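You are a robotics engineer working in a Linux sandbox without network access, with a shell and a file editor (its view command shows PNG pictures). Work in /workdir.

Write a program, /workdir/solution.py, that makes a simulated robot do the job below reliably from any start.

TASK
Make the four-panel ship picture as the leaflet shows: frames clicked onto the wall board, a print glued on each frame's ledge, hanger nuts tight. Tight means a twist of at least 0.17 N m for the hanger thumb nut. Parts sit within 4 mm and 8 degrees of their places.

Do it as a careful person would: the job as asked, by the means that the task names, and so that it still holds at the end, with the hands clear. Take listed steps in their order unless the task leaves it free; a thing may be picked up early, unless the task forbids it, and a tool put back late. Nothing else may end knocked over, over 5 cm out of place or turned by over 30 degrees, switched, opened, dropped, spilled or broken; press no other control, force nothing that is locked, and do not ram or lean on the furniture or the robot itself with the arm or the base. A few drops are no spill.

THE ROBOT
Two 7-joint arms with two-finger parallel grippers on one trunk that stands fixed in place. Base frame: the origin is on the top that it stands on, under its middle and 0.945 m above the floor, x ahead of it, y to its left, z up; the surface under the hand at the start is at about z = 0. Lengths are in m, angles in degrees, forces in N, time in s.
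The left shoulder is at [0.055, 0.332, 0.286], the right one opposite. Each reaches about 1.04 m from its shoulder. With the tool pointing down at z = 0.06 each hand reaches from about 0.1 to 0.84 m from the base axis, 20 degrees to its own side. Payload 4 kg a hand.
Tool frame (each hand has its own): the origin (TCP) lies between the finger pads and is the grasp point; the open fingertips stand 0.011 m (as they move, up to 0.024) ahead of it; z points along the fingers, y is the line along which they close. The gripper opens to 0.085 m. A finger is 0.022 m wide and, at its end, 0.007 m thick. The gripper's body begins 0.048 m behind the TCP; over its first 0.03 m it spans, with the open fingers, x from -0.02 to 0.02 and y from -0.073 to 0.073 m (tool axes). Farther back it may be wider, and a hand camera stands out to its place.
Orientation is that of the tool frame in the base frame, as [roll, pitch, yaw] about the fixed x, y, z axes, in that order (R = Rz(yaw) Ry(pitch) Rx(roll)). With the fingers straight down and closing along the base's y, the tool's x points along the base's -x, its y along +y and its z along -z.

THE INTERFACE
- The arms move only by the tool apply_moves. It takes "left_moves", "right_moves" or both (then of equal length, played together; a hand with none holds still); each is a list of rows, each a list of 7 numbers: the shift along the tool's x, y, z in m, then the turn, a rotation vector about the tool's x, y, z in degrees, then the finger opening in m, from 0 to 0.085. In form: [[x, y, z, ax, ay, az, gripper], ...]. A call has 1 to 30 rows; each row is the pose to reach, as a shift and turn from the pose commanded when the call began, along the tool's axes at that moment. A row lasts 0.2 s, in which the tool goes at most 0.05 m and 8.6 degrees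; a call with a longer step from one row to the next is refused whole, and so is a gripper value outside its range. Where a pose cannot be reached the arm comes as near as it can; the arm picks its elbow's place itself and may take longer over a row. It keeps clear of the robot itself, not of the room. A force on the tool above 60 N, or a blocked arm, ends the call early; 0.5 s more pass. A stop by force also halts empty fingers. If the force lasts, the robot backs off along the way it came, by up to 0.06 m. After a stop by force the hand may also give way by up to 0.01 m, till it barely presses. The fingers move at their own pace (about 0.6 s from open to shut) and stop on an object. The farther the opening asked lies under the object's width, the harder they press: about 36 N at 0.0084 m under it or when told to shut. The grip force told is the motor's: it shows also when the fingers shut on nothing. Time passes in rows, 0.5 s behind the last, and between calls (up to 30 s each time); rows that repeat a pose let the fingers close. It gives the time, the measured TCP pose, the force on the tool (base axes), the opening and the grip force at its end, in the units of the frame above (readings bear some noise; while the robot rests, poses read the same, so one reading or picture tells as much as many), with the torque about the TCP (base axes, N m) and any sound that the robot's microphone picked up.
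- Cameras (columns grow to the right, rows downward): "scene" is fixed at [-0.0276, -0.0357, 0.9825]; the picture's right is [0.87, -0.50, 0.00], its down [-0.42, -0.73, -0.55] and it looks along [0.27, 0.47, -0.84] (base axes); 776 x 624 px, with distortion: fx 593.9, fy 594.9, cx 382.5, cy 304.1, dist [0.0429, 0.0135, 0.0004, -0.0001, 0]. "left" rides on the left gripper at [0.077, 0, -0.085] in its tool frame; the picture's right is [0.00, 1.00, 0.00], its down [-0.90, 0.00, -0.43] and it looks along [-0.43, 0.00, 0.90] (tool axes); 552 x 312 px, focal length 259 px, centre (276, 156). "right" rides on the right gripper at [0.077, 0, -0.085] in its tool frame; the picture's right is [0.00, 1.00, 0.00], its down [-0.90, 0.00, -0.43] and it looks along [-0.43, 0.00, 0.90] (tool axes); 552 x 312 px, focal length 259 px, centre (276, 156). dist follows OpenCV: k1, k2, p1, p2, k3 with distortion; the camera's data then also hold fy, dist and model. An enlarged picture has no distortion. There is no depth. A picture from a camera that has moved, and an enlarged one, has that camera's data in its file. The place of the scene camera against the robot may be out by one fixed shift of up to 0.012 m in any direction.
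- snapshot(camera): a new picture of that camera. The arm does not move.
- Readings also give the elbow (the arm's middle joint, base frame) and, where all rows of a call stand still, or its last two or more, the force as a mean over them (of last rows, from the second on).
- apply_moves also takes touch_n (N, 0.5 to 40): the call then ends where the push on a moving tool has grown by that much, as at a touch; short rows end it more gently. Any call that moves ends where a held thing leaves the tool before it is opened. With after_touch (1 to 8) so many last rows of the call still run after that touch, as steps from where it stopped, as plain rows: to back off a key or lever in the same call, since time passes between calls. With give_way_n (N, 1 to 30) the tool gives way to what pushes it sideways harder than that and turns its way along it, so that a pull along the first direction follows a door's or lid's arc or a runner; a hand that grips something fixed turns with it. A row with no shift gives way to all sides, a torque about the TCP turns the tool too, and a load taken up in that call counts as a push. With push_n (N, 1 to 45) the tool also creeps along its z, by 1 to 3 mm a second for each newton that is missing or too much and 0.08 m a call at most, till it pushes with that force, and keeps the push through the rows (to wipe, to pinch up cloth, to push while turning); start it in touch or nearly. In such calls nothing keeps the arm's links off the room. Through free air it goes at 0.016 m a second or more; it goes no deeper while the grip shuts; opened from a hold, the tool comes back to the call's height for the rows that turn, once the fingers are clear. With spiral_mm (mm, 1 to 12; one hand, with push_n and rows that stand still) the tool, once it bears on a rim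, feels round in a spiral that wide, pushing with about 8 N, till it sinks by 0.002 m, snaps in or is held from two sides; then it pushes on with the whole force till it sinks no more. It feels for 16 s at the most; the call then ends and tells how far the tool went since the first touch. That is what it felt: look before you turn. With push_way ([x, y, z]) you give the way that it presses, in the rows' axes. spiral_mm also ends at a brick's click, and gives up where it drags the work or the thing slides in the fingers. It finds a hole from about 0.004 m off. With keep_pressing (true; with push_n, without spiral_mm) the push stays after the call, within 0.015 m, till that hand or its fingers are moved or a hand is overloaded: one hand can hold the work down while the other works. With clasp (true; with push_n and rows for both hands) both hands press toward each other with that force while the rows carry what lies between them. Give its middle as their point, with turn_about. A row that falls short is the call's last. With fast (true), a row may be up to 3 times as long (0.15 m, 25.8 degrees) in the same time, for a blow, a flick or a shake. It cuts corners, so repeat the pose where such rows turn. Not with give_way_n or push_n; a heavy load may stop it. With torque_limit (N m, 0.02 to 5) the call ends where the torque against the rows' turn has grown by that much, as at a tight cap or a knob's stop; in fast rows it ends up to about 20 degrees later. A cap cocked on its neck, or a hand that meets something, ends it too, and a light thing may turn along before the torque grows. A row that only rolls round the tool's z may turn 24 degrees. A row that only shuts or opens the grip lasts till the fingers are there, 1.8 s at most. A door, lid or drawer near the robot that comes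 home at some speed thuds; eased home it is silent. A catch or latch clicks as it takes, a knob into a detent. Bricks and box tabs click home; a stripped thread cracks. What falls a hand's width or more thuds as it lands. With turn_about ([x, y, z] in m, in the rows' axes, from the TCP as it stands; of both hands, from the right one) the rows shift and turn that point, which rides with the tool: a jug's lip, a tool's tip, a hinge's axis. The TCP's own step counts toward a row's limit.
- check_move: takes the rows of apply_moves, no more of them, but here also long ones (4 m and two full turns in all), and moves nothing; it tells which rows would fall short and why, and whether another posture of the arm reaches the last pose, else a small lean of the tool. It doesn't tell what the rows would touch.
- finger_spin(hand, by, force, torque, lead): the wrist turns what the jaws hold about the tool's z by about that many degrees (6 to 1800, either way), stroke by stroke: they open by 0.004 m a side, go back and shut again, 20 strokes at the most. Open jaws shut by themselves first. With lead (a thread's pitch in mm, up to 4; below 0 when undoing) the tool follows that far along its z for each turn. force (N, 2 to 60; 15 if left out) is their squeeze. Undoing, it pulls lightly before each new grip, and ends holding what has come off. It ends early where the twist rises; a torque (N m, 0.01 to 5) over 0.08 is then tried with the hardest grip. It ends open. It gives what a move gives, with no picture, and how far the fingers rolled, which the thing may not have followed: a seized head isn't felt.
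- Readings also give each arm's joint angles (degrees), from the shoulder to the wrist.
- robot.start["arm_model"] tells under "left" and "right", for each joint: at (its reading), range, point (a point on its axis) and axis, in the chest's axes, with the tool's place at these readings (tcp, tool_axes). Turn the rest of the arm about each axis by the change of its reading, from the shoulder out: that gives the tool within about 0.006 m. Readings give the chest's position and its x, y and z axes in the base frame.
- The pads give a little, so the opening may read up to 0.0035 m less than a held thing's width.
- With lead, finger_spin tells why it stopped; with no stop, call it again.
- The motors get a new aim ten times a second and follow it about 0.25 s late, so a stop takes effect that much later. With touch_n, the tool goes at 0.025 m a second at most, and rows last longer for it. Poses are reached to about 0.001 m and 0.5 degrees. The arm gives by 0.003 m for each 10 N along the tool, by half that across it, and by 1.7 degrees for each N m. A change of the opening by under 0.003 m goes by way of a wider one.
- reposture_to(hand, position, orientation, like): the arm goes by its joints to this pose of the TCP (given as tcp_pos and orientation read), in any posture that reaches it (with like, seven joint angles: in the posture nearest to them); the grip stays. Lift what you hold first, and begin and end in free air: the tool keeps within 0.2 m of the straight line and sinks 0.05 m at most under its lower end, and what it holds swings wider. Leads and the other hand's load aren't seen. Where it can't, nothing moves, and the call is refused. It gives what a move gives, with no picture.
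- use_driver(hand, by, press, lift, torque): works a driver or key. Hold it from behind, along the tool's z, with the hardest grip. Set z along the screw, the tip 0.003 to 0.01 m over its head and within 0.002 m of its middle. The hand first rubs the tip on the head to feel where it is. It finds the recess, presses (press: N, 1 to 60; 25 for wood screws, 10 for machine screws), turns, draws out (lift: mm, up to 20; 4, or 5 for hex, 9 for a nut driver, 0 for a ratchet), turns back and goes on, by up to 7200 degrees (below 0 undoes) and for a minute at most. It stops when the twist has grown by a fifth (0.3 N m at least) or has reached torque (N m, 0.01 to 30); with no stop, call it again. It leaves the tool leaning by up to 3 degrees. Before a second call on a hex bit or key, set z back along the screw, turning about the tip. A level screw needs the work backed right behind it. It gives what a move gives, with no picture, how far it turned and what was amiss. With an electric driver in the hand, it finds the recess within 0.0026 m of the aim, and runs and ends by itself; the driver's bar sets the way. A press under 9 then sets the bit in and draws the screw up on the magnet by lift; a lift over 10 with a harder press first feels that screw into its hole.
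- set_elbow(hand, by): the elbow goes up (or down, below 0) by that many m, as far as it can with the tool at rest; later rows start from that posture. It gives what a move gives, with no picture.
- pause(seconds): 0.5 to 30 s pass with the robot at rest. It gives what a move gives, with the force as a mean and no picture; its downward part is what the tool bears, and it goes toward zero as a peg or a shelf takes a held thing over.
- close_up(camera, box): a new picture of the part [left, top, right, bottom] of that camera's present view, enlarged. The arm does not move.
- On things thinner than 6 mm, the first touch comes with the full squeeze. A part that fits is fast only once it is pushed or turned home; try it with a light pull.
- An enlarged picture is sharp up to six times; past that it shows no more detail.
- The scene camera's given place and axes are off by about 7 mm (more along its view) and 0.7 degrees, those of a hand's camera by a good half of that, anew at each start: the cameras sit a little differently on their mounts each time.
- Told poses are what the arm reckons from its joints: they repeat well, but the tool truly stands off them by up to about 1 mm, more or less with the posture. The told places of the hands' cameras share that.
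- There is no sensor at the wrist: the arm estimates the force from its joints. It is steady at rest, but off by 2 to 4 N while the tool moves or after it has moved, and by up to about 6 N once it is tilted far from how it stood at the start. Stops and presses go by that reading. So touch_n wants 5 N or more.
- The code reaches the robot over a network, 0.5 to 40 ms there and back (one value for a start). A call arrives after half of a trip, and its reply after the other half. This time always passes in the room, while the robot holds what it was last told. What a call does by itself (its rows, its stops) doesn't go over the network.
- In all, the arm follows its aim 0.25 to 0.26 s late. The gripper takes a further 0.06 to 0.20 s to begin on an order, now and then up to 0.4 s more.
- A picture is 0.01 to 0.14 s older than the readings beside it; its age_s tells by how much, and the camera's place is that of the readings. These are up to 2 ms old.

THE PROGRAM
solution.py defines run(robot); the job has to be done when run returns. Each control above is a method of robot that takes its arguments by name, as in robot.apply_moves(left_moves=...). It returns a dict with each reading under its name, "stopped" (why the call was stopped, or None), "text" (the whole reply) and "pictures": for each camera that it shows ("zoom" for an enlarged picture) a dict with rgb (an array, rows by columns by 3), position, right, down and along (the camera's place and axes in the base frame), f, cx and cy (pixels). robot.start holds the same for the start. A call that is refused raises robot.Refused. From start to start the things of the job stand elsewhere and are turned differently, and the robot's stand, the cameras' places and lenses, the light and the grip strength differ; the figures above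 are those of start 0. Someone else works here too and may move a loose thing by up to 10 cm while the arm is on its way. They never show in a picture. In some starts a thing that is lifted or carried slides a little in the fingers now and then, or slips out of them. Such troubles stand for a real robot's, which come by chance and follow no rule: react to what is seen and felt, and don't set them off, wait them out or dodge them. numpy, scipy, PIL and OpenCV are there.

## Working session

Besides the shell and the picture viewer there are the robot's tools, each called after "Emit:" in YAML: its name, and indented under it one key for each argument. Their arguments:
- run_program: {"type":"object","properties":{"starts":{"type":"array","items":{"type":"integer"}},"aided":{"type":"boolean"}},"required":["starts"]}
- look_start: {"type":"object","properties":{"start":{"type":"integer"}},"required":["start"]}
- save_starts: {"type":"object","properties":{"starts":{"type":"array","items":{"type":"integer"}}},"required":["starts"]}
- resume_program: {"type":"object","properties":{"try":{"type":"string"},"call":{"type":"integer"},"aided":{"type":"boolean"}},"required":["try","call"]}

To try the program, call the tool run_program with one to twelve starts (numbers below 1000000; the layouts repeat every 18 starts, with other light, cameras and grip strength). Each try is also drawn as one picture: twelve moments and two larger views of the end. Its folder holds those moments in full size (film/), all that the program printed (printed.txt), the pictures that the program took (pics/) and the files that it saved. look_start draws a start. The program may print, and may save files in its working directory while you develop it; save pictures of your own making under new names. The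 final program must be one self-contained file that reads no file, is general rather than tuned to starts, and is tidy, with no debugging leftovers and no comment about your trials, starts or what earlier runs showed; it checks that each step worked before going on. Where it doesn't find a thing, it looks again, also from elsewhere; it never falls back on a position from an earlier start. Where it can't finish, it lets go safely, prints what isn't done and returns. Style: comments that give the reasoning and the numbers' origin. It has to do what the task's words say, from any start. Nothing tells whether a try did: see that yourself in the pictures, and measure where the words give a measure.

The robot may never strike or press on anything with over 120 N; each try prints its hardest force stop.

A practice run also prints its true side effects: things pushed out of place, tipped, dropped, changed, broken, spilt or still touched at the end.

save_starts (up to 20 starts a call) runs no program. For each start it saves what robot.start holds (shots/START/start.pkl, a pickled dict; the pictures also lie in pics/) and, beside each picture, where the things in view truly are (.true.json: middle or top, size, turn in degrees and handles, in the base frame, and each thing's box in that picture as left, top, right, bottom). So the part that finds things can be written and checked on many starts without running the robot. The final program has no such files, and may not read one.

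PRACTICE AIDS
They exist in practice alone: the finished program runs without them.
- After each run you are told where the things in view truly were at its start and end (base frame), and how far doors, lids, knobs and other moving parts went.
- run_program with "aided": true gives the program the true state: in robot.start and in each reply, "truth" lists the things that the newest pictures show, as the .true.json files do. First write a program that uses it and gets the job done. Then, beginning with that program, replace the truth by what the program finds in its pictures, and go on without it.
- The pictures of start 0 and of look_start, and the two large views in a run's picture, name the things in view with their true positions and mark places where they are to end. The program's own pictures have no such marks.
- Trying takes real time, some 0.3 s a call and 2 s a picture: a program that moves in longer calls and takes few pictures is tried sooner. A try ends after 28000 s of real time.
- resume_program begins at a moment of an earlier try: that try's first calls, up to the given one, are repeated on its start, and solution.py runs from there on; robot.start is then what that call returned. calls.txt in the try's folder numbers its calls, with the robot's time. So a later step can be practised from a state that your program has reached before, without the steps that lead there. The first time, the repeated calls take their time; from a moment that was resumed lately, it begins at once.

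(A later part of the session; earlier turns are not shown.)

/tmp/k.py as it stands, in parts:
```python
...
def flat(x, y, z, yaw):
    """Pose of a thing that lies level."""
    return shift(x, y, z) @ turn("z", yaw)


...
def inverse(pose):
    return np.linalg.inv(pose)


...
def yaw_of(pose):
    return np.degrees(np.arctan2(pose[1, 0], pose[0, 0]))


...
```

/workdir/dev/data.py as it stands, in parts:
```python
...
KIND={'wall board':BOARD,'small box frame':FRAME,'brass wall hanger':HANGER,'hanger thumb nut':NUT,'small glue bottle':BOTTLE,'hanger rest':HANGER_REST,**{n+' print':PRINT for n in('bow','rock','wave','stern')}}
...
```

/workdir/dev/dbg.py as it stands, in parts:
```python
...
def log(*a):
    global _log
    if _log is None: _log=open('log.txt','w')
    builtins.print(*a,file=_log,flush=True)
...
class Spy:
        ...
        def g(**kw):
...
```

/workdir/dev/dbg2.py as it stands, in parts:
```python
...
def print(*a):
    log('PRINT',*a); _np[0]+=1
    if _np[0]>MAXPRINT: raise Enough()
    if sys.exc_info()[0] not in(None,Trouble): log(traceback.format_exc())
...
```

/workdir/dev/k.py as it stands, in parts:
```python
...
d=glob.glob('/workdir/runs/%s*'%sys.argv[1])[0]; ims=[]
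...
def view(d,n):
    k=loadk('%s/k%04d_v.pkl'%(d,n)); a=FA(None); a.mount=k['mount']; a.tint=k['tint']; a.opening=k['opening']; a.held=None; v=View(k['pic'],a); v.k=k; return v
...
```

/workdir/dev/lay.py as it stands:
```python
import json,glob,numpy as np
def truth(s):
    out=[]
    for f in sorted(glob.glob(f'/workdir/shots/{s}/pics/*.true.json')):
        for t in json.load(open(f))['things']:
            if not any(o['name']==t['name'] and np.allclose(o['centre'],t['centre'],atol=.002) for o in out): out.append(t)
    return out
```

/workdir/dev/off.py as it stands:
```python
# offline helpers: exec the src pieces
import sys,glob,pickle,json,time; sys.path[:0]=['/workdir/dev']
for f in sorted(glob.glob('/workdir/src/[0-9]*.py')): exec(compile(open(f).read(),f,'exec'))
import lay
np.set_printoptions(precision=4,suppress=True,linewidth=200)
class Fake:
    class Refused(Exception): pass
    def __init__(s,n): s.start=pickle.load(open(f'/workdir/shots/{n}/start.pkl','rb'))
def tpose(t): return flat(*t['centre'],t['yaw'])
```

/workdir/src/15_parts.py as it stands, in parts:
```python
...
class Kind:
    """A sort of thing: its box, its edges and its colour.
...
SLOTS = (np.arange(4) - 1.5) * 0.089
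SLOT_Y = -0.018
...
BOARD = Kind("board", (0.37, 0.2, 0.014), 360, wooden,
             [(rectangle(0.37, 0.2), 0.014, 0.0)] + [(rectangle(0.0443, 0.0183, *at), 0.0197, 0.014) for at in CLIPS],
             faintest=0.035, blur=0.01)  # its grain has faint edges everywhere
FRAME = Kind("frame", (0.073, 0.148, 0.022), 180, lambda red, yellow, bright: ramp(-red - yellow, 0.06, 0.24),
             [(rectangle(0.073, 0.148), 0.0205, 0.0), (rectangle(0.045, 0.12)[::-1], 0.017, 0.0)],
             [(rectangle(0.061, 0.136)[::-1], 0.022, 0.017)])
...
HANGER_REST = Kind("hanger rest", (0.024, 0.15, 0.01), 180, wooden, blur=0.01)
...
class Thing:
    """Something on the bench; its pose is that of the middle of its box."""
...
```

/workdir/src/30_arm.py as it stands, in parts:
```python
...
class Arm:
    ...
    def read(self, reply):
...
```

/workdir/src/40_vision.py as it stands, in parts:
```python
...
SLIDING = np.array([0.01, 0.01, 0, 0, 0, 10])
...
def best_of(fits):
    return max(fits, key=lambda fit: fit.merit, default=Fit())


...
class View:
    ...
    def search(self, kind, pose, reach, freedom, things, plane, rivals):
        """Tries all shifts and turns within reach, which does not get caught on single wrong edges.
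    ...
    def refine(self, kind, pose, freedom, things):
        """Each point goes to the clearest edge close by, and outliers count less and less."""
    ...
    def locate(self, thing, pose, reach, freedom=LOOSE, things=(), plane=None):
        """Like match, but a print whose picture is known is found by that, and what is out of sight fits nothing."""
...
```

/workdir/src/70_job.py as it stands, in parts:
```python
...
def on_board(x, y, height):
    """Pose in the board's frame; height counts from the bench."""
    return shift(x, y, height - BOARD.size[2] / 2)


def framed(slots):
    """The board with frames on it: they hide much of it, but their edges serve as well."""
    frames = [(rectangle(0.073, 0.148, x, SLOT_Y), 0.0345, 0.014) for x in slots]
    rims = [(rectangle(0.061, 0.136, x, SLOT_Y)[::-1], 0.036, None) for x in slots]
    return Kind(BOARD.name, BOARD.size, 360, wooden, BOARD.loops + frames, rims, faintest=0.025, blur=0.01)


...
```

```bash
cd /workdir; cat dev/v.sh; dev/v.sh 039_start72 17 21 190 | grep -v "^ *#" | tail -90
```

```text
#!/bin/bash
# v.sh run from to [width] : log between STEP from and STEP to, tidied
d=$(ls -d /workdir/runs/$1* | head -1); awk -v a=$2 -v b=$3 '/^STEP/{on=($2>=a&&$2<=b)} on' $d/log.txt | grep -v "repost dq=[0-9]* *p.*\] $\|snapshot\|close_up" | sed "s/ q=\[[^]]*\]//; s/[\"']stopped in row [0-9]* ([a-z]* hand): the force on the tool changed by as much.*/TOUCH/; s/stopped in row/row/; s/apply_ //; s/-0\.0,/0,/g; s/ 0\.0,/ 0,/g; s/\[0\.0,/[0,/; s/{'touch_n': \([0-9]*\)}/T\1/; s/, /,/g" | cut -c1-${4:-200}
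STEP 17 put on nut 1 call 96 t 0
    ~pick nut at [0.186,0.299,0.007] left cost 40 tilt 36 final True
    ~reach_for nut n=119 share=0.98/0.73 d=[0.8,-1.2,0.1] r=[-0.2,-0.4,-2.2] | vs truth [1.2,0.2,0.1] yaw 0.3 tilt 0/0
    ~reach_for nut n=122 share=1.00/0.74 d=[0.9,-0.5,0.4] r=[-0.2,-0.6,-0.1] | vs truth [1.8,0.1,0.4] yaw 0.0 tilt 1/0
   TRUTH [('hanger thumb nut',[0.134,0.235,0.007],-34.0,0),('hanger thumb nut',[0.162,0.577,0.012],-59.0,90)]
   TRUTH [('hanger thumb nut',[0.134,0.235,0.007],-34.0,0),('hanger thumb nut',[0.162,0.577,0.012],-59.0,90)]
   TRUTH [('hanger thumb nut',[0.134,0.235,0.007],-34.0,0),('hanger thumb nut',[0.162,0.577,0.012],-59.0,90)]
   TRUTH [('hanger thumb nut',[0.134,0.235,0.007],-34.0,0),('hanger thumb nut',[0.162,0.577,0.012],-59.0,90)]
   TRUTH [('hanger thumb nut',[0.134,0.235,0.007],-34.0,0),('hanger thumb nut',[0.162,0.577,0.012],-59.0,90)]
   TRUTH [('hanger thumb nut',[0.134,0.235,0.007],-34.0,0),('hanger thumb nut',[0.162,0.577,0.012],-59.0,90)]
    ~EXPERIMENT flipped 84
    ~inspect nut from [160,579,12] True | vs truth [0.8,0,-0.2] yaw -0.2 tilt 90/90
    ~see_board board n=461 share=0.92/0.72 d=[0.2,-0.7,0.0] r=[0,0,-0.1] | vs truth [0.4,-0.2,-8.0] yaw -0.1 tilt 0/0
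    ~seek nut [0.163,0.577,0.007]
    ~inspect nut from [163,577,7] True | vs truth [1.5,-0.1,0.5] yaw 0.3 tilt 90/90
    ~pick nut at [0.163,0.577,0.013] left cost 55 tilt 70 final False
    ~reach_for nut n=112 share=0.95/0.65 d=[0.4,0.3,0.3] r=[-0.1,-0.1,-0.1] | vs truth [1.8,-0.1,0.0] yaw 0.4 tilt 90/90
    ~reach_for nut n=111 share=0.97/0.68 d=[0.6,0.5,-0.2] r=[0.1,0,-0.4] | vs truth [1.7,-0.3,-0.7] yaw 0.4 tilt 90/90
PRINT put on nut 1: the nut had to be turned over
    ~see_board board n=461 share=0.78/0.60 d=[-1.2,1.3,0.0] r=[0,0,0.0] | vs truth [1.7,1.1,-8.0] yaw -0.1 tilt 0/0
    ~seek nut [0.16,0.659,0.007]
    ~inspect nut from [160,659,7] True | vs truth [0.2,0.2,0.0] yaw -0.7 tilt 0/0
    ~board_by_mark hanger n=204 share=0.65/0.47 d=[0.8,-1.5,0.0] r=[0,0,0.2] | vs truth [0,0.1,0.0] yaw 0.1 tilt 0/0
    ~pick nut at [0.16,0.658,0.007] left cost 6 tilt 12 final True
    ~reach_for nut n=106 share=0.93/0.62 d=[0.2,0,-0.4] r=[-0.7,-0.6,0.4] | vs truth [0.1,0.3,-0.4] yaw -0.3 tilt 1/0
    ~reach_for nut n=108 share=0.96/0.50 d=[-0.4,-0.5,0.5] r=[-0.1,-0.5,0.1] | vs truth [0.7,0.1,0.5] yaw -0.3 tilt 1/0
    ~see_load nut n=71 share=0.98/0.54 d=[0.3,0.8,0.6] r=[0.3,-0.6,1.3] | vs truth [0.3,0.5,0.8] yaw 1.2 tilt 1/1
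    ~see_load nut n=71 share=0.98/0.54 d=[0.3,0.7,0.5] r=[0.2,-0.6,1.2] | vs truth [0.3,0.5,0.7] yaw 1.1 tilt 1/1
    ~see_load nut n=71 share=0.98/0.54 d=[0,0,0.0] r=[0.0,0,0.2] | vs truth [0.3,0.5,0.8] yaw 1.2 tilt 1/1
    ~true_up ([-0.4,0,-0.4],[-0.4,0.1,-0.0]) -> ([-0.3,-0.2,0.6],[0.3,-0.2,0.1])
    ~inspect nut from [410,621,31] True | vs truth [-0.4,-0.8,-0.9] yaw 0.2 tilt 1/0
STEP 18 tighten nut 1 call 177 t 0
    ~see_board board n=460 share=0.78/0.61 d=[0.9,-0.3,0.0] r=[0,0,-0.1] | vs truth [1.3,0.1,-8.0] yaw -0.2 tilt 0/0
    ~inspect nut from [410,620,31] True | vs truth [0.4,0.1,-0.3] yaw 0.2 tilt 2/0
    ~feel high -0.2
STEP 19 put on nut 2 call 283 t 666
    ~pick nut at [0.135,0.236,0.007] left cost 41 tilt 36 final True
    ~reach_for nut n=119 share=0.96/0.71 d=[-0.7,-0.9,0.0] r=[-0.2,0,-0.7] | vs truth [1.1,-0.6,0.0] yaw 0.1 tilt 0/0
    ~reach_for nut n=124 share=0.98/0.71 d=[0.5,-1.1,0.8] r=[-0.4,-0.2,0.1] | vs truth [1.9,-1.2,0.8] yaw 0.1 tilt 0/0
   TRUTH [('hanger thumb nut',[0.168,0.567,0.012],-59.0,90),('hanger thumb nut',[0.408,0.62,0.025],85.0,0)]
   TRUTH [('hanger thumb nut',[0.168,0.567,0.012],-59.0,90),('hanger thumb nut',[0.408,0.62,0.025],85.0,0)]
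   TRUTH [('hanger thumb nut',[0.168,0.567,0.012],-59.0,90),('hanger thumb nut',[0.408,0.62,0.025],85.0,0)]
   TRUTH [('hanger thumb nut',[0.168,0.567,0.012],-59.0,90),('hanger thumb nut',[0.408,0.62,0.025],85.0,0)]
   TRUTH [('hanger thumb nut',[0.168,0.567,0.012],-59.0,90),('hanger thumb nut',[0.408,0.62,0.025],85.0,0)]
   TRUTH [('hanger thumb nut',[0.168,0.567,0.012],-59.0,90),('hanger thumb nut',[0.408,0.62,0.025],85.0,0)]
    ~EXPERIMENT flipped 84
    ~inspect nut from [160,579,12] True | vs truth [0.5,0.9,-0.4] yaw 0.1 tilt 91/90
    ~EXPERIMENT failed the nut is out of reach
    ~see_board board n=460 share=0.92/0.72 d=[0.1,-0.5,0.0] r=[0,0,0.2] | vs truth [0.8,0,-8.0] yaw -0.0 tilt 0/0
    ~seek nut [0.169,0.568,0.007]
    ~inspect nut from [169,568,7] True | vs truth [1.3,0.9,-0.3] yaw -1.3 tilt 91/90
    ~pick nut at [0.169,0.568,0.012] left cost 55 tilt 70 final False
    ~reach_for nut n=112 share=0.96/0.67 d=[0,-0.4,-0.2] r=[0.2,-0.5,-0.5] | vs truth [1.2,0.5,-0.2] yaw 0.1 tilt 90/90
    ~reach_for nut n=111 share=0.98/0.67 d=[-0.2,0.4,0.7] r=[0,-0.1,-0.1] | vs truth [1.7,1.2,-0.1] yaw 0.4 tilt 90/90
PRINT put on nut 2: the nut had to be turned over
    ~see_board board n=460 share=0.91/0.69 d=[-0.3,0.3,0.0] r=[0,0,0.0] | vs truth [1.2,0.4,-8.0] yaw -0.0 tilt 0/0
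    ~seek nut [0.16,0.659,0.007]
    ~inspect nut from [160,659,7] True | vs truth [0.9,0.1,0.0] yaw -0.0 tilt 0/0
    ~board_by_mark hanger n=240 share=0.77/0.58 d=[0.2,-0.9,0.0] r=[0,0,-0.2] | vs truth [0.7,0.1,0.0] yaw -0.3 tilt 0/0
    ~pick nut at [0.161,0.659,0.007] left cost 9 tilt 0 final True
    ~reach_for nut n=110 share=1.00/0.51 d=[0.3,0,-0.2] r=[-0.2,-0.2,0.1] | vs truth [0.6,0.2,-0.2] yaw 0.1 tilt 0/0
    ~reach_for nut n=110 share=0.96/0.46 d=[-0.2,0.1,0.0] r=[-0.2,0.1,0.2] | vs truth [0.6,-0.1,0.0] yaw 0.2 tilt 0/0
    ~see_load nut n=66 share=1.00/0.71 d=[0.2,0.3,0.0] r=[-1.1,0.3,9.0] | vs truth [0,-0.2,-0.2] yaw 0.3 tilt 1/1
    ~see_load nut n=66 share=1.00/0.71 d=[0.2,0.3,0.0] r=[-1.1,0.3,8.9] | vs truth [0,-0.2,-0.2] yaw 0.3 tilt 1/1
    ~see_load nut n=66 share=1.00/0.71 d=[0,0,-0.0] r=[0,0.1,0.1] | vs truth [0,-0.2,-0.2] yaw 0.3 tilt 1/1
    ~true_up ([0.1,0.1,0.2],[0,0.1,0.1]) -> ([0.1,0.1,0.2],[0,0.1,0.1])
    ~inspect nut from [410,380,31] True | vs truth [1.2,0,0.1] yaw -0.4 tilt 1/0
STEP 20 tighten nut 2 call 366 t 0
    ~see_board board n=343 share=0.82/0.61 d=[0.3,-0.1,0.0] r=[0,0,-0.0] | vs truth [1.1,0.1,-8.0] yaw -0.0 tilt 0/0
    ~inspect nut from [409,380,31] True | vs truth [1.5,-0.1,0.0] yaw -0.6 tilt 2/0
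    ~feel high -0.2
STEP 21 leave the glue in its place call 474 t 1070
    ~on board: [('wall',120,94,16,0,0),('wall',-120,94,16,0,0),('thumb',120,90,25,55,0),('thumb',-120,90,25,175,0)]
END 22 22
```

```bash
cd /workdir; dev/v.sh 039_start0 9 10 175 | grep -v "reach_for\|repost" | sed -n '12,75p'
```

```text
  #363 l t=728 3r[0,0,-60.0,0,0,0,54.0]  p=[317.9,140.5,90.9] f=[-0.8,-1.0,0.1] w=58.1 gf=10.5 tz=-0.11 
    ~see_load print n=78 share=0.99/0.74 d=[0,-0.4,-0.3] r=[0.4,-0.1,0.2] | vs truth [-1.2,-0.8,-0.3] yaw 0.5 tilt 1/0
    ~see_load print n=78 share=0.99/0.74 d=[0,-0.4,-0.3] r=[0.4,-0.1,0.2] | vs truth [-1.2,-0.8,-0.3] yaw 0.5 tilt 1/0
    ~see_load print n=78 share=0.99/0.74 d=[0,-0.4,-0.3] r=[0.4,-0.1,0.2] | vs truth [-1.2,-0.8,-0.3] yaw 0.5 tilt 1/0
  #370 l t=744 11r[3.1,-0.6,40.3,0,0,0,54.0] T6 p=[304.3,545.7,63.1] f=[0.6,-0.8,0.3] w=58.1 gf=10.6 tz=-0.01 
  #371 l t=745 1r[0.7,-0.3,-0.2,-0.2,0.1,0,54.0]  p=[305.5,546.5,63.1] f=[-1.8,-0.7,-0.1] w=58.1 gf=10.5 tz=-0.19 
  #372 l t=745 1r[-0.5,0.5,-0.2,0.2,0,0,54.0]  p=[305.1,545.7,64.3] f=[-2.2,-0.5,1.0] w=58.1 gf=10.5 tz=-0.06 
    ~true_up ([-0.7,-0.3,-0.2],[0.2,-0.1,0.0]) -> ([0.1,-0.3,1.0],[-0.2,0.1,0.0])
  #373 l t=748 10r[0,0,14.0,0,0,0,54.0] T6 p=[305.1,545.9,55.4] f=[0,-1.5,0.7] w=58.1 gf=11.3 tz=-0.22 [TOUCH
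  #374 l t=749 1r[0,0,0,0,0,0,63.0]  p=[305.1,545.9,55.3] f=[-0.4,-1.7,0.6] w=63.2 gf=0.0 tz=-0.15 
  #375 l t=750 3r[0,0,-80.0,0,0,0,63.0]  p=[304.8,546.1,135.6] f=[-0.1,-0.4,0.7] w=63.2 gf=0.1 tz=-0.13 
    ~inspect bow print from [302,545,34] True | vs truth [-0.4,-1.0,-0.7] yaw 0.3 tilt 2/2
STEP 10 press the bow print call 377 t 0
  #379 l t=756 2r[-9.7,-0.2,46.9,0,0,0,36.0]  p=[263.4,546.0,73.6] f=[-1.3,-0.2,1.4] w=35.9 gf=0.0 tz=0.15 
  #380 l t=759 12r[-3.7,0,17.6,0,0,0,36.0] T6 p=[263.4,546.2,61.9] f=[0.6,-0.7,1.8] w=35.9 gf=0.1 tz=-0.05 [TOUCH
    ~feel high 0.6
  #381 l t=760 6r[0,0,0,0,0,0,36.0] {'push_n': 10,'push_way': [-0.20620418539662963,1.249000902703301e-16,0.9785089851017784]} p=[264.6,546.5,61.3] f=[0.5,0.2,8.9] w=36.7 gf=1
  #382 l t=761 2r[12.2,-0.5,-58.8,0,0,0,36.0]  p=[263.5,546.5,118.2] f=[0.4,-1.4,0.0] w=35.9 gf=0.1 tz=-0.03 
  #384 l t=765 2r[-9.6,0,46.9,0,0,0,36.0]  p=[338.4,546.2,73.3] f=[-1.9,0.8,0.7] w=35.9 gf=0.0 tz=-0.01 
  #385 l t=767 13r[-3.7,0,17.6,0,0,0,36.0] T6 p=[339.6,546.2,64.2] f=[-0.9,-0.5,1.4] w=35.9 gf=0.1 tz=-0.03 [TOUCH
    ~feel high 2.9
  #386 l t=768 3r[12.5,0,-58.7,0,0,0,36.0]  p=[338.6,545.8,124.7] f=[-0.3,-1.6,-0.4] w=35.9 gf=0.0 tz=-0.11 
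    ~see_board board n=779 share=0.76/0.48 d=[0,-1.0,0.0] r=[0.0,0,0.1] | vs truth [-1.1,-2.0,-8.0] yaw 0.5 tilt 0/0
    ~ease_in print n=104 share=0.99/0.86 d=[0.1,0,-1.0] r=[-0.4,0.4,-0.0] | vs truth [-0.2,-1.5,-0.8] yaw 0.3 tilt 2/2
    ~ease_in frame n=247 share=0.90/0.66 d=[-0.2,0.5,0.0] r=[0,0,0.1] | vs truth [-1.0,-1.4,0.0] yaw 0.6 tilt 0/0
  #392 l t=775 2r[-9.6,0,46.9,0,0,0,36.0]  p=[299.5,545.7,73.1] f=[-1.0,-0.4,-0.2] w=35.9 gf=0.1 tz=0.02 
  #393 l t=778 13r[-3.7,0,17.6,0,0,0,36.0] T6 p=[299.7,545.9,62.9] f=[-0.6,-0.3,0.7] w=35.9 gf=0.0 tz=-0.08 [TOUCH
    ~feel high 1.7
  #394 l t=779 6r[-1.3,5.3,-0.3,0.1,0,-0.2,36.0] {'push_n': 5,'push_way': [-0.20620418539662966,-0.003415633773654579,0.978503023690186]} p=[295.9,542.3,60.7] f=[-0.3,0.8,1.2]
  #395 l t=782 8r[-3.7,-6.6,-0.8,0,0,-0.2,36.0] {'push_n': 5,'push_way': [-0.20620418539662963,-0.0017078194879845063,0.9785074947477452]} p=[296.6,547.9,60.3] f=[-0.6,-4.2,5.
  #396 l t=783 3r[0.3,2.1,0.1,0.1,-0.1,0.1,36.0] {'push_n': 5,'push_way': [-0.2079116908177593,-0.005121545459232275,0.9781341925285145]} p=[296.1,548.2,60.4] f=[0.4,-0.7,5.3]
  #397 l t=784 5r[4.3,0.1,0.9,-0.1,-0.1,0.1,36.0] {'push_n': 5,'push_way': [-0.20791169081775931,-0.0017071887535960936,0.9781461109301919]} p=[298.4,546.3,60.2] f=[-2.1,1.0,6
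  #398 l t=786 7r[-5.3,3.5,-1.1,0,0.3,-0.3,36.0] {'push_n': 5,'push_way': [-0.20107792114596465,-0.001709680469657672,0.9795737576212976]} p=[293.5,545.4,60.4] f=[0.5,-0.1,3.5
  #399 l t=787 3r[1.8,-1.6,0.4,-0.2,0,0.1,36.0] {'push_n': 5,'push_way': [-0.20620418539662966,1.1796119636642288e-16,0.9785089851017784]} p=[294.5,545.9,60.5] f=[-1.3,-1.4,4.
  #400 l t=788 3r[12.3,0.1,-58.7,0,0,0,36.0]  p=[294.5,545.9,119.6] f=[-1.7,-0.8,0.2] w=35.9 gf=0.1 tz=-0.07 
PRINT press the bow print: the bow print lay 2.9 mm high
  #401 l t=790 4r[0,0,0,0,0,0,36.0]  p=[294.4,545.6,119.1] f=[-0.4,0.1,0.1] w=35.9 gf=0.1 tz=-0.23 
  #402 r t=791 4r[0,0,0,0,0,0,70.0]  p=[155.1,-590.0,368.6] f=[0.4,1.4,-0.2] w=71.0 gf=0.0 tz=0.12 
  #404 l t=795 2r[-9.7,-0.2,46.9,0,0,0,36.0]  p=[262.0,546.0,73.2] f=[0.3,-1.2,0.4] w=35.9 gf=0.1 tz=-0.02 
  #405 l t=797 12r[-3.7,0,17.6,0,0,0,36.0] T6 p=[262.1,546.3,60.6] f=[-0.2,-0.3,1.8] w=35.9 gf=0.1 tz=-0.09 [TOUCH
    ~feel high -0.6
  #406 l t=799 6r[0,0,0,0,0,0,36.0] {'push_n': 10,'push_way': [-0.20620418539662966,-1.249000902703301e-16,0.9785089851017786]} p=[262.3,546.4,60.5] f=[-0.6,-1.0,9.3] w=36.3 g
  #407 l t=800 3r[12.3,0,-58.7,0,0,0,36.0]  p=[261.5,546.4,117.4] f=[-1.5,-0.5,-0.5] w=35.9 gf=0.0 tz=-0.01 
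  #409 l t=804 2r[-9.6,0,46.9,0,0,0,36.0]  p=[337.5,546.3,73.2] f=[-1.8,-1.1,0.5] w=35.9 gf=0.1 tz=-0.02 
  #410 l t=807 12r[-3.7,0,17.6,0,0,0,36.0] T6 p=[338.5,546.7,60.3] f=[0,-1.3,0.3] w=35.9 gf=0.0 tz=-0.03 [TOUCH
    ~feel high -0.9
  #411 l t=809 6r[0,0,0,0,0,0,36.0] {'push_n': 10,'push_way': [-0.20620418539662963,-0.0017078194879845202,0.9785074947477455]} p=[338.6,546.7,60.1] f=[-1.1,-2.4,10.9] w=36.3 
  #412 l t=810 3r[12.4,0.1,-58.7,0,0,0,36.0]  p=[337.8,546.5,117.2] f=[-1.1,-0.3,1.2] w=35.9 gf=0.0 tz=0.09 
```

```bash
cd /workdir; dev/v.sh 039_start163 8 8 175 | grep -v "reach_for\|repost" | sed -n '1,50p'
```

```text
STEP 8 press the rock print call 296 t 0
  #298 l t=609 2r[-0.2,0.2,48.0,0,0,0,36.0]  p=[251.4,592.1,71.3] f=[-0.4,0.1,2.3] w=36.1 gf=0.2 tz=-0.03 
  #299 l t=611 12r[0,0,18.0,0,0,0,36.0] T6 p=[251.7,592.6,63.3] f=[-0.5,0.9,1.7] w=36.1 gf=0.0 tz=0.08 [TOUCH
    ~feel high 4.1
  #300 l t=612 2r[-0.1,0.2,-60.0,0,0,0,36.0]  p=[250.9,592.6,123.9] f=[-0.1,0.3,0.8] w=36.1 gf=0.1 tz=0.0 
    ~see_board board n=673 share=0.84/0.50 d=[0.7,0.3,0.0] r=[0,0,-0.3] | vs truth [0.7,0.1,-8.0] yaw -0.2 tilt 0/0
    ~ease_in print n=102 share=0.97/0.82 d=[0,-0.1,-0.5] r=[0.3,-1.2,-0.1] | vs truth [0.2,-0.3,-1.0] yaw -0.5 tilt 1/2
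    ~ease_in frame n=225 share=0.96/0.65 d=[0.5,-0.1,0.0] r=[0,0,-0.1] | vs truth [0.8,-0.1,0.0] yaw -0.3 tilt 0/0
  #306 l t=619 2r[-0.2,0.2,48.0,0,0,0,36.0]  p=[290.1,592.8,71.1] f=[-0.8,0.5,1.3] w=36.1 gf=0.0 tz=0.03 
  #307 l t=621 12r[0,0,18.0,0,0,0,36.0] T6 p=[290.5,592.8,61.8] f=[-1.4,1.7,1.4] w=36.1 gf=0.2 tz=-0.05 [TOUCH
    ~feel high 2.5
  #308 l t=623 6r[3.0,-4.6,0,0,0,0.8,36.0] {'push_n': 5,'push_way': [0.0017453283658983092,-0.005235955856592884,0.9999847691815926]} p=[294.9,589.9,61.8] f=[-3.6,1.9,3.3] w=3
  #309 l t=625 9r[-8.0,-0.1,0,-0.3,0,-0.3,36.0] {'push_n': 5,'push_way': [0.0017453283658983086,-1.22514845490862e-16,0.9999984769132877]} p=[294.9,595.9,61.6] f=[-0.9,-3.3,4.
  #310 l t=626 2r[2.0,-0.2,0,0,-0.3,0.2,36.0] {'push_n': 5,'push_way': [-0.003490651415223732,-0.005235931932136362,0.9999801999887297]} p=[295.1,595.8,61.4] f=[-2.6,0.2,3.2] 
  #311 l t=628 5r[1.9,-4.0,-0.1,0.4,0,0.3,36.0] {'push_n': 5,'push_way': [0.00174532836589831,-0.012216982227695336,0.9999238466874082]} p=[298.1,594.8,61.4] f=[-6.5,1.8,6.4] 
  #312 l t=630 8r[0.9,7.0,0,-0.1,0,-0.2,36.0] {'push_n': 5,'push_way': [0.0017453283658983086,-0.0034906460986588498,0.9999923845803574]} p=[293.3,594.0,61.0] f=[-1.0,2.3,4.9]
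  #313 l t=631 2r[0.1,-1.8,0,-0.5,0.1,-0.2,36.0] {'push_n': 5,'push_way': [0.003490651415223732,0.0034906301489806813,0.9999878153526973]} p=[295.3,593.9,61.2] f=[-1.0,0.1,4.1
  #314 l t=632 3r[-0.4,0.6,-60.0,0,0,0,36.0]  p=[294.0,593.2,119.8] f=[-1.7,3.3,-0.3] w=36.1 gf=0.2 tz=0.05 
PRINT press the rock print: the rock print lay 4.1 mm high
  #315 l t=633 4r[0,0,0,0,0,0,36.0]  p=[293.9,593.1,119.3] f=[-0.3,3.2,0.5] w=36.1 gf=0.0 tz=0.07 
  #316 r t=634 4r[0,0,0,0,0,0,70.0]  p=[156.2,-589.5,368.3] f=[3.3,-1.2,0.2] w=70.4 gf=0.1 tz=0.12 
  #318 l t=636 2r[-0.2,0.2,48.0,0,0,0,36.0]  p=[251.6,591.9,70.7] f=[-0.8,0.7,1.0] w=36.1 gf=0.0 tz=0.04 
  #319 l t=639 13r[0,0,18.0,0,0,0,36.0] T6 p=[252.4,591.9,63.5] f=[-1.8,1.5,2.4] w=36.1 gf=0.4 tz=0.03 [TOUCH
    ~feel high 4.2
  #320 l t=640 3r[0,0.1,-60.0,0,0,0,36.0]  p=[251.8,592.1,123.7] f=[-0.8,-0.2,-0.5] w=36.1 gf=0.0 tz=-0.02 
    ~see_board board n=636 share=0.81/0.51 d=[1.9,0.2,0.0] r=[0,0,0.1] | vs truth [0.9,-1.8,-8.0] yaw -0.1 tilt 0/0
    ~ease_in print n=101 share=0.90/0.78 d=[-0.1,0.1,-0.2] r=[0.4,-0.8,-0.1] | vs truth [0.2,-0.6,-1.1] yaw -0.6 tilt 2/2
    ~ease_in frame n=245 share=0.94/0.65 d=[-0.6,-0.3,0.0] r=[0,0,0.2] | vs truth [0.6,-0.9,0.0] yaw 0.1 tilt 0/0
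  #326 l t=647 2r[-0.2,0.2,48.0,0,0,0,36.0]  p=[290.1,591.5,71.4] f=[-1.9,0.4,0.2] w=36.1 gf=0.1 tz=-0.02 
  #327 l t=649 12r[0,0,18.0,0,0,0,36.0] T6 p=[290.0,591.1,62.1] f=[-0.5,1.0,1.6] w=36.1 gf=0.1 tz=0.1 [TOUCH
    ~feel high 2.8
  #328 l t=651 6r[3.3,-4.5,0,0,0,0.3,36.0] {'push_n': 5,'push_way': [0.0017453283658983086,1.22514845490862e-16,0.9999984769132877]} p=[294.2,588.3,61.7] f=[-2.9,1.4,4.5] w=36
  #329 l t=653 8r[-7.6,-0.3,0,0.3,0.1,-0.3,36.0] {'push_n': 5,'push_way': [0.003490651415223732,-0.00523593193213636,0.9999801999887292]} p=[295.4,594.9,61.5] f=[-0.4,-0.4,3.6
  #330 l t=654 4r[3.0,1.0,0,0,-0.3,0.1,36.0] {'push_n': 5,'push_way': [-0.003490651415223732,1.220811646218678e-16,0.9999939076577905]} p=[294.6,594.2,61.9] f=[-0.8,4.1,6.4] w
  #331 l t=656 5r[2.3,-3.8,0,-0.5,0.3,0.1,36.0] {'push_n': 5,'push_way': [0.006981260297961552,0.008726322838859515,0.9999375546974741]} p=[297.1,591.1,61.6] f=[-1.2,2.2,4.3] 
  #332 l t=658 7r[-0.8,6.6,0,0.1,0.1,0,36.0] {'push_n': 5,'push_way': [0.003490651415223732,-0.0017453177327606498,0.9999923845803573]} p=[292.1,590.9,61.1] f=[0.4,0.9,2.7] w=
  #333 l t=659 3r[-0.9,-2.4,0,0.1,-0.4,-0.2,36.0] {'push_n': 5,'push_way': [-0.00523596383141958,-0.0017453044413689239,0.9999847691815926]} p=[293.3,590.8,61.2] f=[-0.9,0.3,4
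  #334 l t=660 3r[0.1,0,-60.0,0,0,0,36.0]  p=[293.3,591.2,119.6] f=[0.2,1.4,-0.9] w=36.1 gf=0.0 tz=0.02 
PRINT press the rock print: the rock print lay 4.2 mm high
  #335 l t=661 4r[0,0,0,0,0,0,36.0]  p=[293.4,591.1,119.1] f=[0.5,1.2,-0.5] w=36.1 gf=0.2 tz=0.04 
  #336 r t=663 4r[0,0,0,0,0,0,70.0]  p=[156.2,-589.5,368.3] f=[1.9,0,1.3] w=70.4 gf=0.1 tz=0.08 
  #338 l t=665 2r[-0.2,0.2,48.0,0,0,0,36.0]  p=[251.9,590.5,71.4] f=[-3.0,0.9,1.1] w=36.1 gf=0.0 tz=-0.1 
  #339 l t=667 12r[0,0,18.0,0,0,0,36.0] T6 p=[252.1,590.2,63.5] f=[-2.1,0.7,2.2] w=36.1 gf=0.3 tz=-0.07 [TOUCH
    ~feel high 4.2
  #340 l t=668 3r[0.1,-0.2,-60.0,0,0,0,36.0]  p=[251.7,590.0,124.0] f=[-1.7,0.8,2.1] w=36.1 gf=0.1 tz=0.04 
    ~see_board board n=631 share=0.69/0.43 d=[5.2,-0.4,0.0] r=[0,0,-0.1] | vs truth [0.6,-7.0,-8.0] yaw -0.2 tilt 0/0
    ~seek board [0.31,0.457,0.007]
    ~inspect board from [310,457,7] True | vs truth [0.9,-6.5,-8.0] yaw -0.2 tilt 0/0
    ~ease_in print n=97 share=0.87/0.76 d=[-0.1,0.3,-0.7] r=[0.5,-0.3,-0.1] | vs truth [0.2,-0.4,-1.6] yaw -0.6 tilt 2/2
    ~ease_in frame n=200 share=0.79/0.52 d=[-0.3,-0.5,0.0] r=[0,0,-0.0] | vs truth [0.5,-6.0,0.0] yaw -0.2 tilt 0/0
```

```bash
cd /workdir; cat dev/k.py; python3 - <<'E'
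import re,glob,numpy as np
R=[]
for f in sorted(glob.glob('runs/03[789]*/log.txt')):
    for l in open(f,errors='ignore'):
        m=re.search(r'~see_board board n=(\d+) share=([\d.]+)/([\d.]+) d=\[(.*?)\].*truth \[(.*?)\] yaw ([-\d.]+)',l)
        if m: R.append((f,int(m[1]),float(m[2]),*eval(m[4])[:2],*eval(m[5])[:2],float(m[6])))
A=np.array([r[1:] for r in R]); e=np.hypot(A[:,4],A[:,5])
print(len(A),np.percentile(e,[50,90,99,100]),np.percentile(A[:,1],[0,1,5,25,50]))
for r,x in zip(R,e):
    if x>3.2 or r[2]<.7: print(r)
E
```

```text
# k.py run n n n : show logged views with the kind's model drawn where it was expected
exec(open('/workdir/dev/data.py').read())
d=glob.glob('/workdir/runs/%s*'%sys.argv[1])[0]; ims=[]
NAMES={k.name:k for k in(BOARD,FRAME,PRINT,HANGER,NUT,BOTTLE)}
def view(d,n):
    k=loadk('%s/k%04d_v.pkl'%(d,n)); a=FA(None); a.mount=k['mount']; a.tint=k['tint']; a.opening=k['opening']; a.held=None; v=View(k['pic'],a); v.k=k; return v
if __name__=='__main__':
    for n in sys.argv[2:]:
        v=view(d,int(n.strip('p'))); ims.append(draw(v,NAMES[v.k['kind']],v.k['pose'],sc=700/v.rgb.shape[1]) if v.k['kind'] and 'p' not in n else cv2.resize(v.rgb,None,fx=700/v.rgb.shape[1],fy=700/v.rgb.shape[1],interpolation=cv2.INTER_CUBIC))
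    show(ims,cols=2)
535 [1.20415946 2.33965434 3.63443789 7.02566723] [0.66   0.7034 0.78   0.84   0.88  ]
('runs/037_start113/log.txt', 544, 0.91, -1.9, 0.8, -0.9, 3.4, -0.2)
('runs/037_start113/log.txt', 733, 0.93, 0.5, -0.6, -1.5, 2.9, -0.1)
('runs/037_start113/log.txt', 574, 0.91, 0.5, -0.6, -2.2, 2.4, -0.2)
('runs/037_start122/log.txt', 822, 0.86, -0.4, 0.2, 2.4, 2.5, 1.8)
('runs/037_start122/log.txt', 851, 0.88, -0.1, -0.1, 2.3, 2.6, 1.8)
('runs/037_start122/log.txt', 784, 0.88, 0.3, 0.5, 2.8, 2.3, 1.7)
('runs/037_start122/log.txt', 817, 0.87, 0.0, -0.3, 2.4, 2.3, 1.8)
('runs/037_start122/log.txt', 744, 0.86, -0.7, -0.3, 2.3, 2.4, 1.8)
('runs/037_start137/log.txt', 459, 0.77, 4.7, -0.9, 4.9, -0.5, 0.6)
('runs/037_start138/log.txt', 460, 0.69, 1.0, 3.1, 1.3, 0.9, -0.2)
('runs/038_start150/log.txt', 712, 0.69, -5.6, -0.1, 4.7, 1.0, 0.2)
('runs/038_start156/log.txt', 649, 0.68, -1.9, 0.7, -1.2, 0.9, 0.5)
('runs/039_start0/log.txt', 650, 0.66, -4.5, -0.9, -1.0, 3.5, 0.4)
('runs/039_start156/log.txt', 747, 0.92, 0.4, -0.8, -2.8, -2.0, 0.3)
('runs/039_start163/log.txt', 631, 0.69, 5.2, -0.4, 0.6, -7.0, -0.2)
('runs/039_start172/log.txt', 683, 0.72, 4.4, -0.5, 0.3, -6.8, -0.5)
('runs/039_start172/log.txt', 514, 0.76, 1.1, 0.7, 2.1, -3.2, -0.2)
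```

```bash
cd /workdir; cat dev/data.py; cat dev/dbg.py; ls runs/039_start172 | head -20; grep -n -B1 "see_board board" runs/039_start172/log.txt | cut -c1-150 | head -20
```

```text
exec(open('/workdir/dev/off.py').read())
def loadk(f):
    d=pickle.load(open(f,'rb')); d['pic']['rgb']=cv2.imdecode(d['pic'].pop('png'),1); return d
def ks(run,tag='*'): return [loadk(f) for f in sorted(glob.glob(f'/workdir/runs/{run}/k???_{tag}.pkl'))]
RUNS=['024_start29']+['025_start%d'%s for s in(19,24,26,30,32)]
def show(ims,out='/workdir/v/m.png',cols=3,w=None):
    ims=[np.dstack([i]*3) if i.ndim==2 else i for i in ims]; ims=[np.clip(i,0,255).astype(np.uint8) for i in ims]
    if w: ims=[cv2.resize(i,(w,int(i.shape[0]*w/i.shape[1])),interpolation=cv2.INTER_AREA if w<i.shape[1] else cv2.INTER_CUBIC) for i in ims]
    h=max(i.shape[0] for i in ims); W=max(i.shape[1] for i in ims); ims=[np.pad(i,((0,h-i.shape[0]),(0,W-i.shape[1]),(0,0))) for i in ims]
    while len(ims)%cols: ims.append(np.zeros_like(ims[0]))
    cv2.imwrite(out,np.vstack([np.hstack(ims[i:i+cols]) for i in range(0,len(ims),cols)])[:,:,::-1])
class FA:
    def __init__(s,room): s.room=room; s.mount=np.eye(4); s.tint=np.ones(3); s.held=None
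def views(run,tag='*',arms=None):
    room=Room(); arms=arms or {h:FA(room) for h in('left','right')}; out=[]
    for k in ks(run,tag):
        a=arms[k['side']]; a.pose=k['tool']; a.opening=k['opening']; v=View(k['pic'],a); v.k=k; out.append(v)
    return out
KIND={'wall board':BOARD,'small box frame':FRAME,'brass wall hanger':HANGER,'hanger thumb nut':NUT,'small glue bottle':BOTTLE,'hanger rest':HANGER_REST,**{n+' print':PRINT for n in('bow','rock','wave','stern')}}
def things(run):
    out=[]
    for t in pickle.load(open(f'/workdir/runs/{run}/truth.pkl','rb')):
        if t['name'] in KIND:
            k=KIND[t['name']]; p=tpose(t)
            if k is BOARD: p[2,3]=.007
            if k is PRINT: p[2,3]=.0205
            if k is BOTTLE: p[2,3]=.0625
            if k is HANGER_REST: p=p@turn('z',90)
            th=Thing(k,p); th.name=t['name']; th.t=t; out.append(th)
    return out
def draw(v,kind,pose,im=None,sc=1,col=(0,255,0)):
    if im is None: im=cv2.resize(v.rgb,None,fx=sc,fy=sc,interpolation=cv2.INTER_CUBIC).clip(0,255).astype(np.uint8)
    P=carry(pose,v.edges(kind,pose,())[0]); ok=slice(None)
    for u in (v.pixels(P[ok])+.5)*sc-.5: cv2.circle(im,tuple(np.int32(u*16)),12,col,-1,cv2.LINE_AA,4)
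    return im

# ================= development only
import builtins, time, pickle, json, os
_log=None
def log(*a):
    global _log
    if _log is None: _log=open('log.txt','w')
    builtins.print(*a,file=_log,flush=True)
np.set_printoptions(precision=4,suppress=True,linewidth=200)
class Spy:
    def __init__(s,robot): s.r=robot; s.start=robot.start; s.Refused=robot.Refused; s.n=0; s.last=robot.start; s.truth=robot.start.get('truth'); s.t0=time.time(); s.alltruth={}
    def __getattr__(s,name):
        f=getattr(s.r,name)
        def g(**kw):
            t=time.time()
            if s.n>globals().get('MAXCALLS',9999): raise Enough()
            try: r=f(**kw)
            except s.Refused as e: log('   REFUSED',name,str(e)[:200]); raise
            s.n+=1; s.last=r
            if r.get('truth'):
                s.truth=r['truth']
                for u in s.truth: s.alltruth[u['name'],tuple(np.round(u['centre'][:2],2))]=u
            if name in('snapshot','close_up'): log(f'  #{s.n} {name} {kw.get("camera")}'); return r
            h=kw.get('hand') or ('right' if 'right_moves' in kw else 'left')
            o={k:v for k,v in kw.items() if k not in('hand','position','orientation','like','left_moves','right_moves')}
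            rows=kw.get(h+'_moves'); what=f'{len(rows)}r{np.round(np.array(rows[-1])*[1e3,1e3,1e3,1,1,1,1e3],1).tolist()}' if rows else ''
            if 'like' in kw: what='dq=%.0f'%np.abs(np.array(kw['like'])-r[h+'_joint angles']).max()
            extra=[l[:260] for l in r['text'].split('\n') if l and not l.startswith(('left_','right_','chest','time_s','left joints allow','right joints allow'))]
            log(f"  #{s.n} {h[0]} t={r['time_s']:.0f} {name[:6]} {what} {o or ''} p={np.round(np.array(r[h+'_tcp_pos'])*1e3,1).tolist()} f={r[h+'_ft_force']} w={r[h+'_gripper_width']*1e3:.1f} gf={r[h+'_grip_force']} tz={r[h+'_ft_torque'][2]} q={np.round(r[h+'_joint angles']).astype(int).tolist()} {extra or ''}")
            return r
        return g
def truths(robot,name): return [t for t in robot.truth if name in t['name']]
def tr(robot,name): log('   TRUTH',[(t['name'],t['centre'],t.get('yaw'),t.get('tilt')) for t in truths(robot,name)])
def tpose(t): return flat(*t['centre'],t['yaw'])
def resumed(robot,s):
    if 'arm_model' not in robot.start:
        st=pickle.load(open(f'/workdir/shots/{s}/start.pkl','rb'))
        robot.start={**robot.pause(seconds=.5),'arm_model':st['arm_model'],'truth':robot.start.get('truth')}
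def keep(arm,pic,tag):
    arm.robot.k=getattr(arm.robot,'__dict__').get('k',0)+1
    d={k:v for k,v in pic.items() if k!='rgb'}; d['png']=cv2.imencode('.png',pic['rgb'])[1]
    pickle.dump(dict(pic=d,tool=arm.pose,opening=arm.opening,side=arm.side,truth=arm.robot.truth,tag=tag),open('k%03d_%s.pkl'%(arm.robot.k,tag),'wb'))

_picture=Arm.picture; _vn=[0]
def _pic(self,kind=None,pose=None):
    v=_picture(self,kind,pose)
    if not hasattr(v,'n'):
        r=self.robot.last; p=list(r['pictures'].values())[0]; v.n=self.robot.n
        d={k:x for k,x in p.items() if k!='rgb'}; d['png']=cv2.imencode('.png',p['rgb'])[1]
        pickle.dump(dict(pic=d,tool=self.pose,opening=self.opening,side=self.side,truth=r.get('truth'),tag='v',mount=self.mount,tint=self.tint,kind=kind and kind.name,pose=pose),open('k%04d_v.pkl'%v.n,'wb'))
    return v
Arm.picture=_pic
calls.txt
film
film.png
k0004_v.pkl
k0006_v.pkl
k0008_v.pkl
k0010_v.pkl
k0012_v.pkl
k0015_v.pkl
k0017_v.pkl
k0019_v.pkl
k0022_v.pkl
k0024_v.pkl
k0029_v.pkl
k0031_v.pkl
k0033_v.pkl
k0036_v.pkl
k0038_v.pkl
k0040_v.pkl
k0046_v.pkl
57-  #40 close_up right
58:    ~see_board board n=431 share=0.95/0.73 d=[-0.9, -1.4, 0.0] r=[0.0, 0.0, -0.1] | vs truth [-0.5, -1.1, -8.0] yaw -0.4 tilt 0/0
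--
90-  #63 close_up left
91:    ~see_board board n=533 share=0.88/0.55 d=[-0.3, 2.1, 0.0] r=[0.0, 0.0, 0.2] | vs truth [1.6, -0.7, -8.0] yaw -0.3 tilt 0/0
--
124-  #87 close_up left
125:    ~see_board board n=706 share=0.94/0.58 d=[0.0, -0.1, 0.0] r=[0.0, 0.0, -0.0] | vs truth [0.5, -0.8, -8.0] yaw -0.3 tilt 0/0
--
156-  #109 close_up left
157:    ~see_board board n=621 share=0.82/0.48 d=[0.5, -0.8, 0.0] r=[0.0, 0.0, 0.0] | vs truth [-0.3, -1.3, -8.0] yaw -0.3 tilt 0/0
--
191-  #134 close_up left
192:    ~see_board board n=683 share=0.72/0.41 d=[4.4, -0.5, 0.0] r=[0.0, 0.0, -0.2] | vs truth [0.3, -6.8, -8.0] yaw -0.5 tilt 0/0
--
245-  #180 close_up right
246:    ~see_board board n=592 share=0.92/0.62 d=[-6.0, 0.1, 0.0] r=[0.0, 0.0, 0.1] | vs truth [0.3, -0.8, -8.0] yaw -0.4 tilt 0/0
--
368-  #292 close_up left
369:    ~see_board board n=685 share=0.84/0.48 d=[0.9, 1.7, 0.0] r=[0.0, 0.0, 0.4] | vs truth [2.0, -1.7, -8.0] yaw -0.0 tilt 0/0
```

```bash
cd /workdir; cat dev/st.py; cat dev/off.py; cat > dev/t_board.py <<'E'
import sys; A=sys.argv[1:]; sys.argv=['','035']
exec(open('/workdir/dev/k.py').read().split("if __name__")[0])
import os,re,multiprocessing as mp
def cases():
    for f in sorted(glob.glob('/workdir/runs/03[789]*/log.txt')+glob.glob('/workdir/runs/04*/log.txt')):
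        L=open(f,errors='ignore').read().split('\n')
        for i,l in enumerate(L):
            if l.startswith('    ~see_board board') and '#' in L[i-1]: yield os.path.dirname(f),int(re.search(r'#(\d+)',L[i-1])[1])
def setup(c):
    v=view(*c); g=v.k['pose']; tr=[u for u in v.k['truth'] if 'yaw' in u]; u=[u for u in tr if u['name']=='wall board'][0]; T=flat(*u['centre'][:2],.007,u['yaw'])
    th=[]; slots=[]
    for u in tr:
        if u['name'] in KIND and KIND[u['name']] not in(BOARD,HANGER_REST):
            p=flat(*u['centre'],u['yaw']); q=inverse(T)@p; k=KIND[u['name']]
            if (abs(q[:2,3])<[.185,.1]).all():
                p=g@q
                if k is FRAME: slots.append(SLOTS[abs(SLOTS-q[0,3]).argmin()]); p=g@on_board(slots[-1],SLOT_Y,.025)
            th.append(Thing(k,p))
    return v,g,T,[t for t in th if t.top>.014],slots
exec(open('/workdir/dev/t_board_v.py').read())
def one(c):
    try: v,g,T,th,slots=setup(c)
    except Exception as e: return np.full((len(V),4),np.nan)
    out=[]
    for f in V:
        p,s=f(v,g,th,slots); out.append([*((inverse(T)@p)[:2,3]*1e3),yaw_of(inverse(T)@p),s])
    return out
if __name__=='__main__':
    cv2.setNumThreads(1); C=[c for c in cases() if 'start122' not in c[0]]
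    with mp.Pool(2) as P: R=np.array(P.map(one,C))
    np.set_printoptions(precision=2); ok=np.isfinite(R[:,0,0]); R=R[ok]; C=[c for c,o in zip(C,ok) if o]
    for i,f in enumerate(V):
        e=R[:,i]; d=np.hypot(*e[:,:2].T); print(f.__name__,'rms',np.sqrt((e[:,:3]**2).mean(0)).round(2).tolist(),'max',abs(e[:,:3]).max(0),'bad',(d>3.7).sum(),'of',len(e),'share',np.percentile(e[:,3],[0,1,5,50]))
    for c,r in zip(C,R):
        if np.hypot(*r[:,:2].T).max()>3.7 or r[:,3].min()<.68: print(os.path.basename(c[0]),c[1],*[x[[0,1,3]].round(2).tolist() for x in r])
E
cat > dev/t_board_v.py <<'E'
def KK(slots,blur):
    k=framed(slots) if slots else Kind(BOARD.name,BOARD.size,360,wooden,BOARD.loops,faintest=.035); k.blur=blur; return k
def cur(v,g,th,slots): x=v.locate(Thing(KK(slots,.01),g),g,.008,SLIDING,th); return x.pose,x.share
def rivals(v,g,th,slots):
    k=KK(slots,.01); f=SLIDING
    x=best_of(v.refine(k,p,f,th) for p in v.search(k,g,.008,f,th,None,2)); return x.pose,x.share
def sharp(v,g,th,slots): x=v.locate(Thing(KK(slots,.0009),g),g,.008,SLIDING,th); return x.pose,x.share
def near(v,g,th,slots):
    k=KK(slots,.01); x=best_of(v.locate(Thing(k,g),g,r,SLIDING,th) for r in(.003,.008)); return x.pose,x.share
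V=[cur,rivals,sharp,near]
E
time OMP_NUM_THREADS=1 python3 dev/t_board.py
```

```text
# load a state file offline: job,i = state('038_start156',17)
import glob,sys,types,pickle,os
src=''.join(open(f).read() for f in sorted(glob.glob('/workdir/src/[0-9]*.py')))
exec(compile(src,'src','exec'))
np.set_printoptions(precision=3,suppress=True,linewidth=200)
KINDS=dict(BOARD=BOARD,FRAME=FRAME,PRINT=PRINT,HANGER=HANGER,NUT=NUT,BOTTLE=BOTTLE,HANGER_REST=HANGER_REST,PRINT_REST=PRINT_REST,LEAFLET=LEAFLET,PRINT_BACK=PRINT_BACK,STUD=STUD)
class Un(pickle.Unpickler):
    def persistent_load(s,k): return framed(k[1]) if type(k) is tuple else None if k=='robot' else KINDS.get(k) or globals()[k]
    def find_class(s,m,n): return globals()[n] if 'run_path' in m else super().find_class(m,n)
def state(run,i):
    f=glob.glob('/workdir/runs/%s/state%02d_*.pkl'%(run,i))[0]
    return Un(open(f,'rb')).load()[0]
# offline helpers: exec the src pieces
import sys,glob,pickle,json,time; sys.path[:0]=['/workdir/dev']
for f in sorted(glob.glob('/workdir/src/[0-9]*.py')): exec(compile(open(f).read(),f,'exec'))
import lay
np.set_printoptions(precision=4,suppress=True,linewidth=200)
class Fake:
    class Refused(Exception): pass
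    def __init__(s,n): s.start=pickle.load(open(f'/workdir/shots/{n}/start.pkl','rb'))
def tpose(t): return flat(*t['centre'],t['yaw'])
cur rms [1.18, 0.98, 0.34] max [6.76 2.99 1.46] bad 5 of 517 share [0.66 0.72 0.78 0.89]
rivals rms [1.09, 0.99, 0.35] max [4.41 2.99 1.24] bad 2 of 517 share [0.69 0.74 0.79 0.89]
sharp rms [1.09, 0.99, 0.35] max [4.41 2.99 1.24] bad 2 of 517 share [0.69 0.74 0.79 0.89]
near rms [1.08, 0.97, 0.34] max [4.49 3.   1.46] bad 1 of 517 share [0.7  0.76 0.79 0.89]
037_start128 734 [-0.73, 0.76, 0.7] [4.41, -0.76, 0.7] [4.41, -0.76, 0.7] [-0.75, 1.0, 0.7]
037_start137 63 [4.88, -0.48, 0.77] [-0.48, -0.54, 0.88] [-0.48, -0.54, 0.88] [4.49, -0.47, 0.78]
038_start0 125 [5.66, -0.15, 0.66] [0.78, -0.09, 0.85] [0.78, -0.09, 0.85] [0.79, -0.08, 0.85]
038_start150 127 [-4.71, -1.04, 0.69] [0.75, -0.98, 0.81] [0.75, -0.98, 0.81] [0.75, -0.98, 0.81]
039_start172 134 [6.76, 0.14, 0.72] [1.95, 0.33, 0.89] [1.95, 0.33, 0.89] [1.71, 0.34, 0.89]
039_start172 504 [3.23, 2.0, 0.76] [3.23, 2.0, 0.76] [3.23, 2.0, 0.76] [1.06, 1.86, 0.82]
real	1m31.422s
user	2m58.874s
sys	0m1.696s
```

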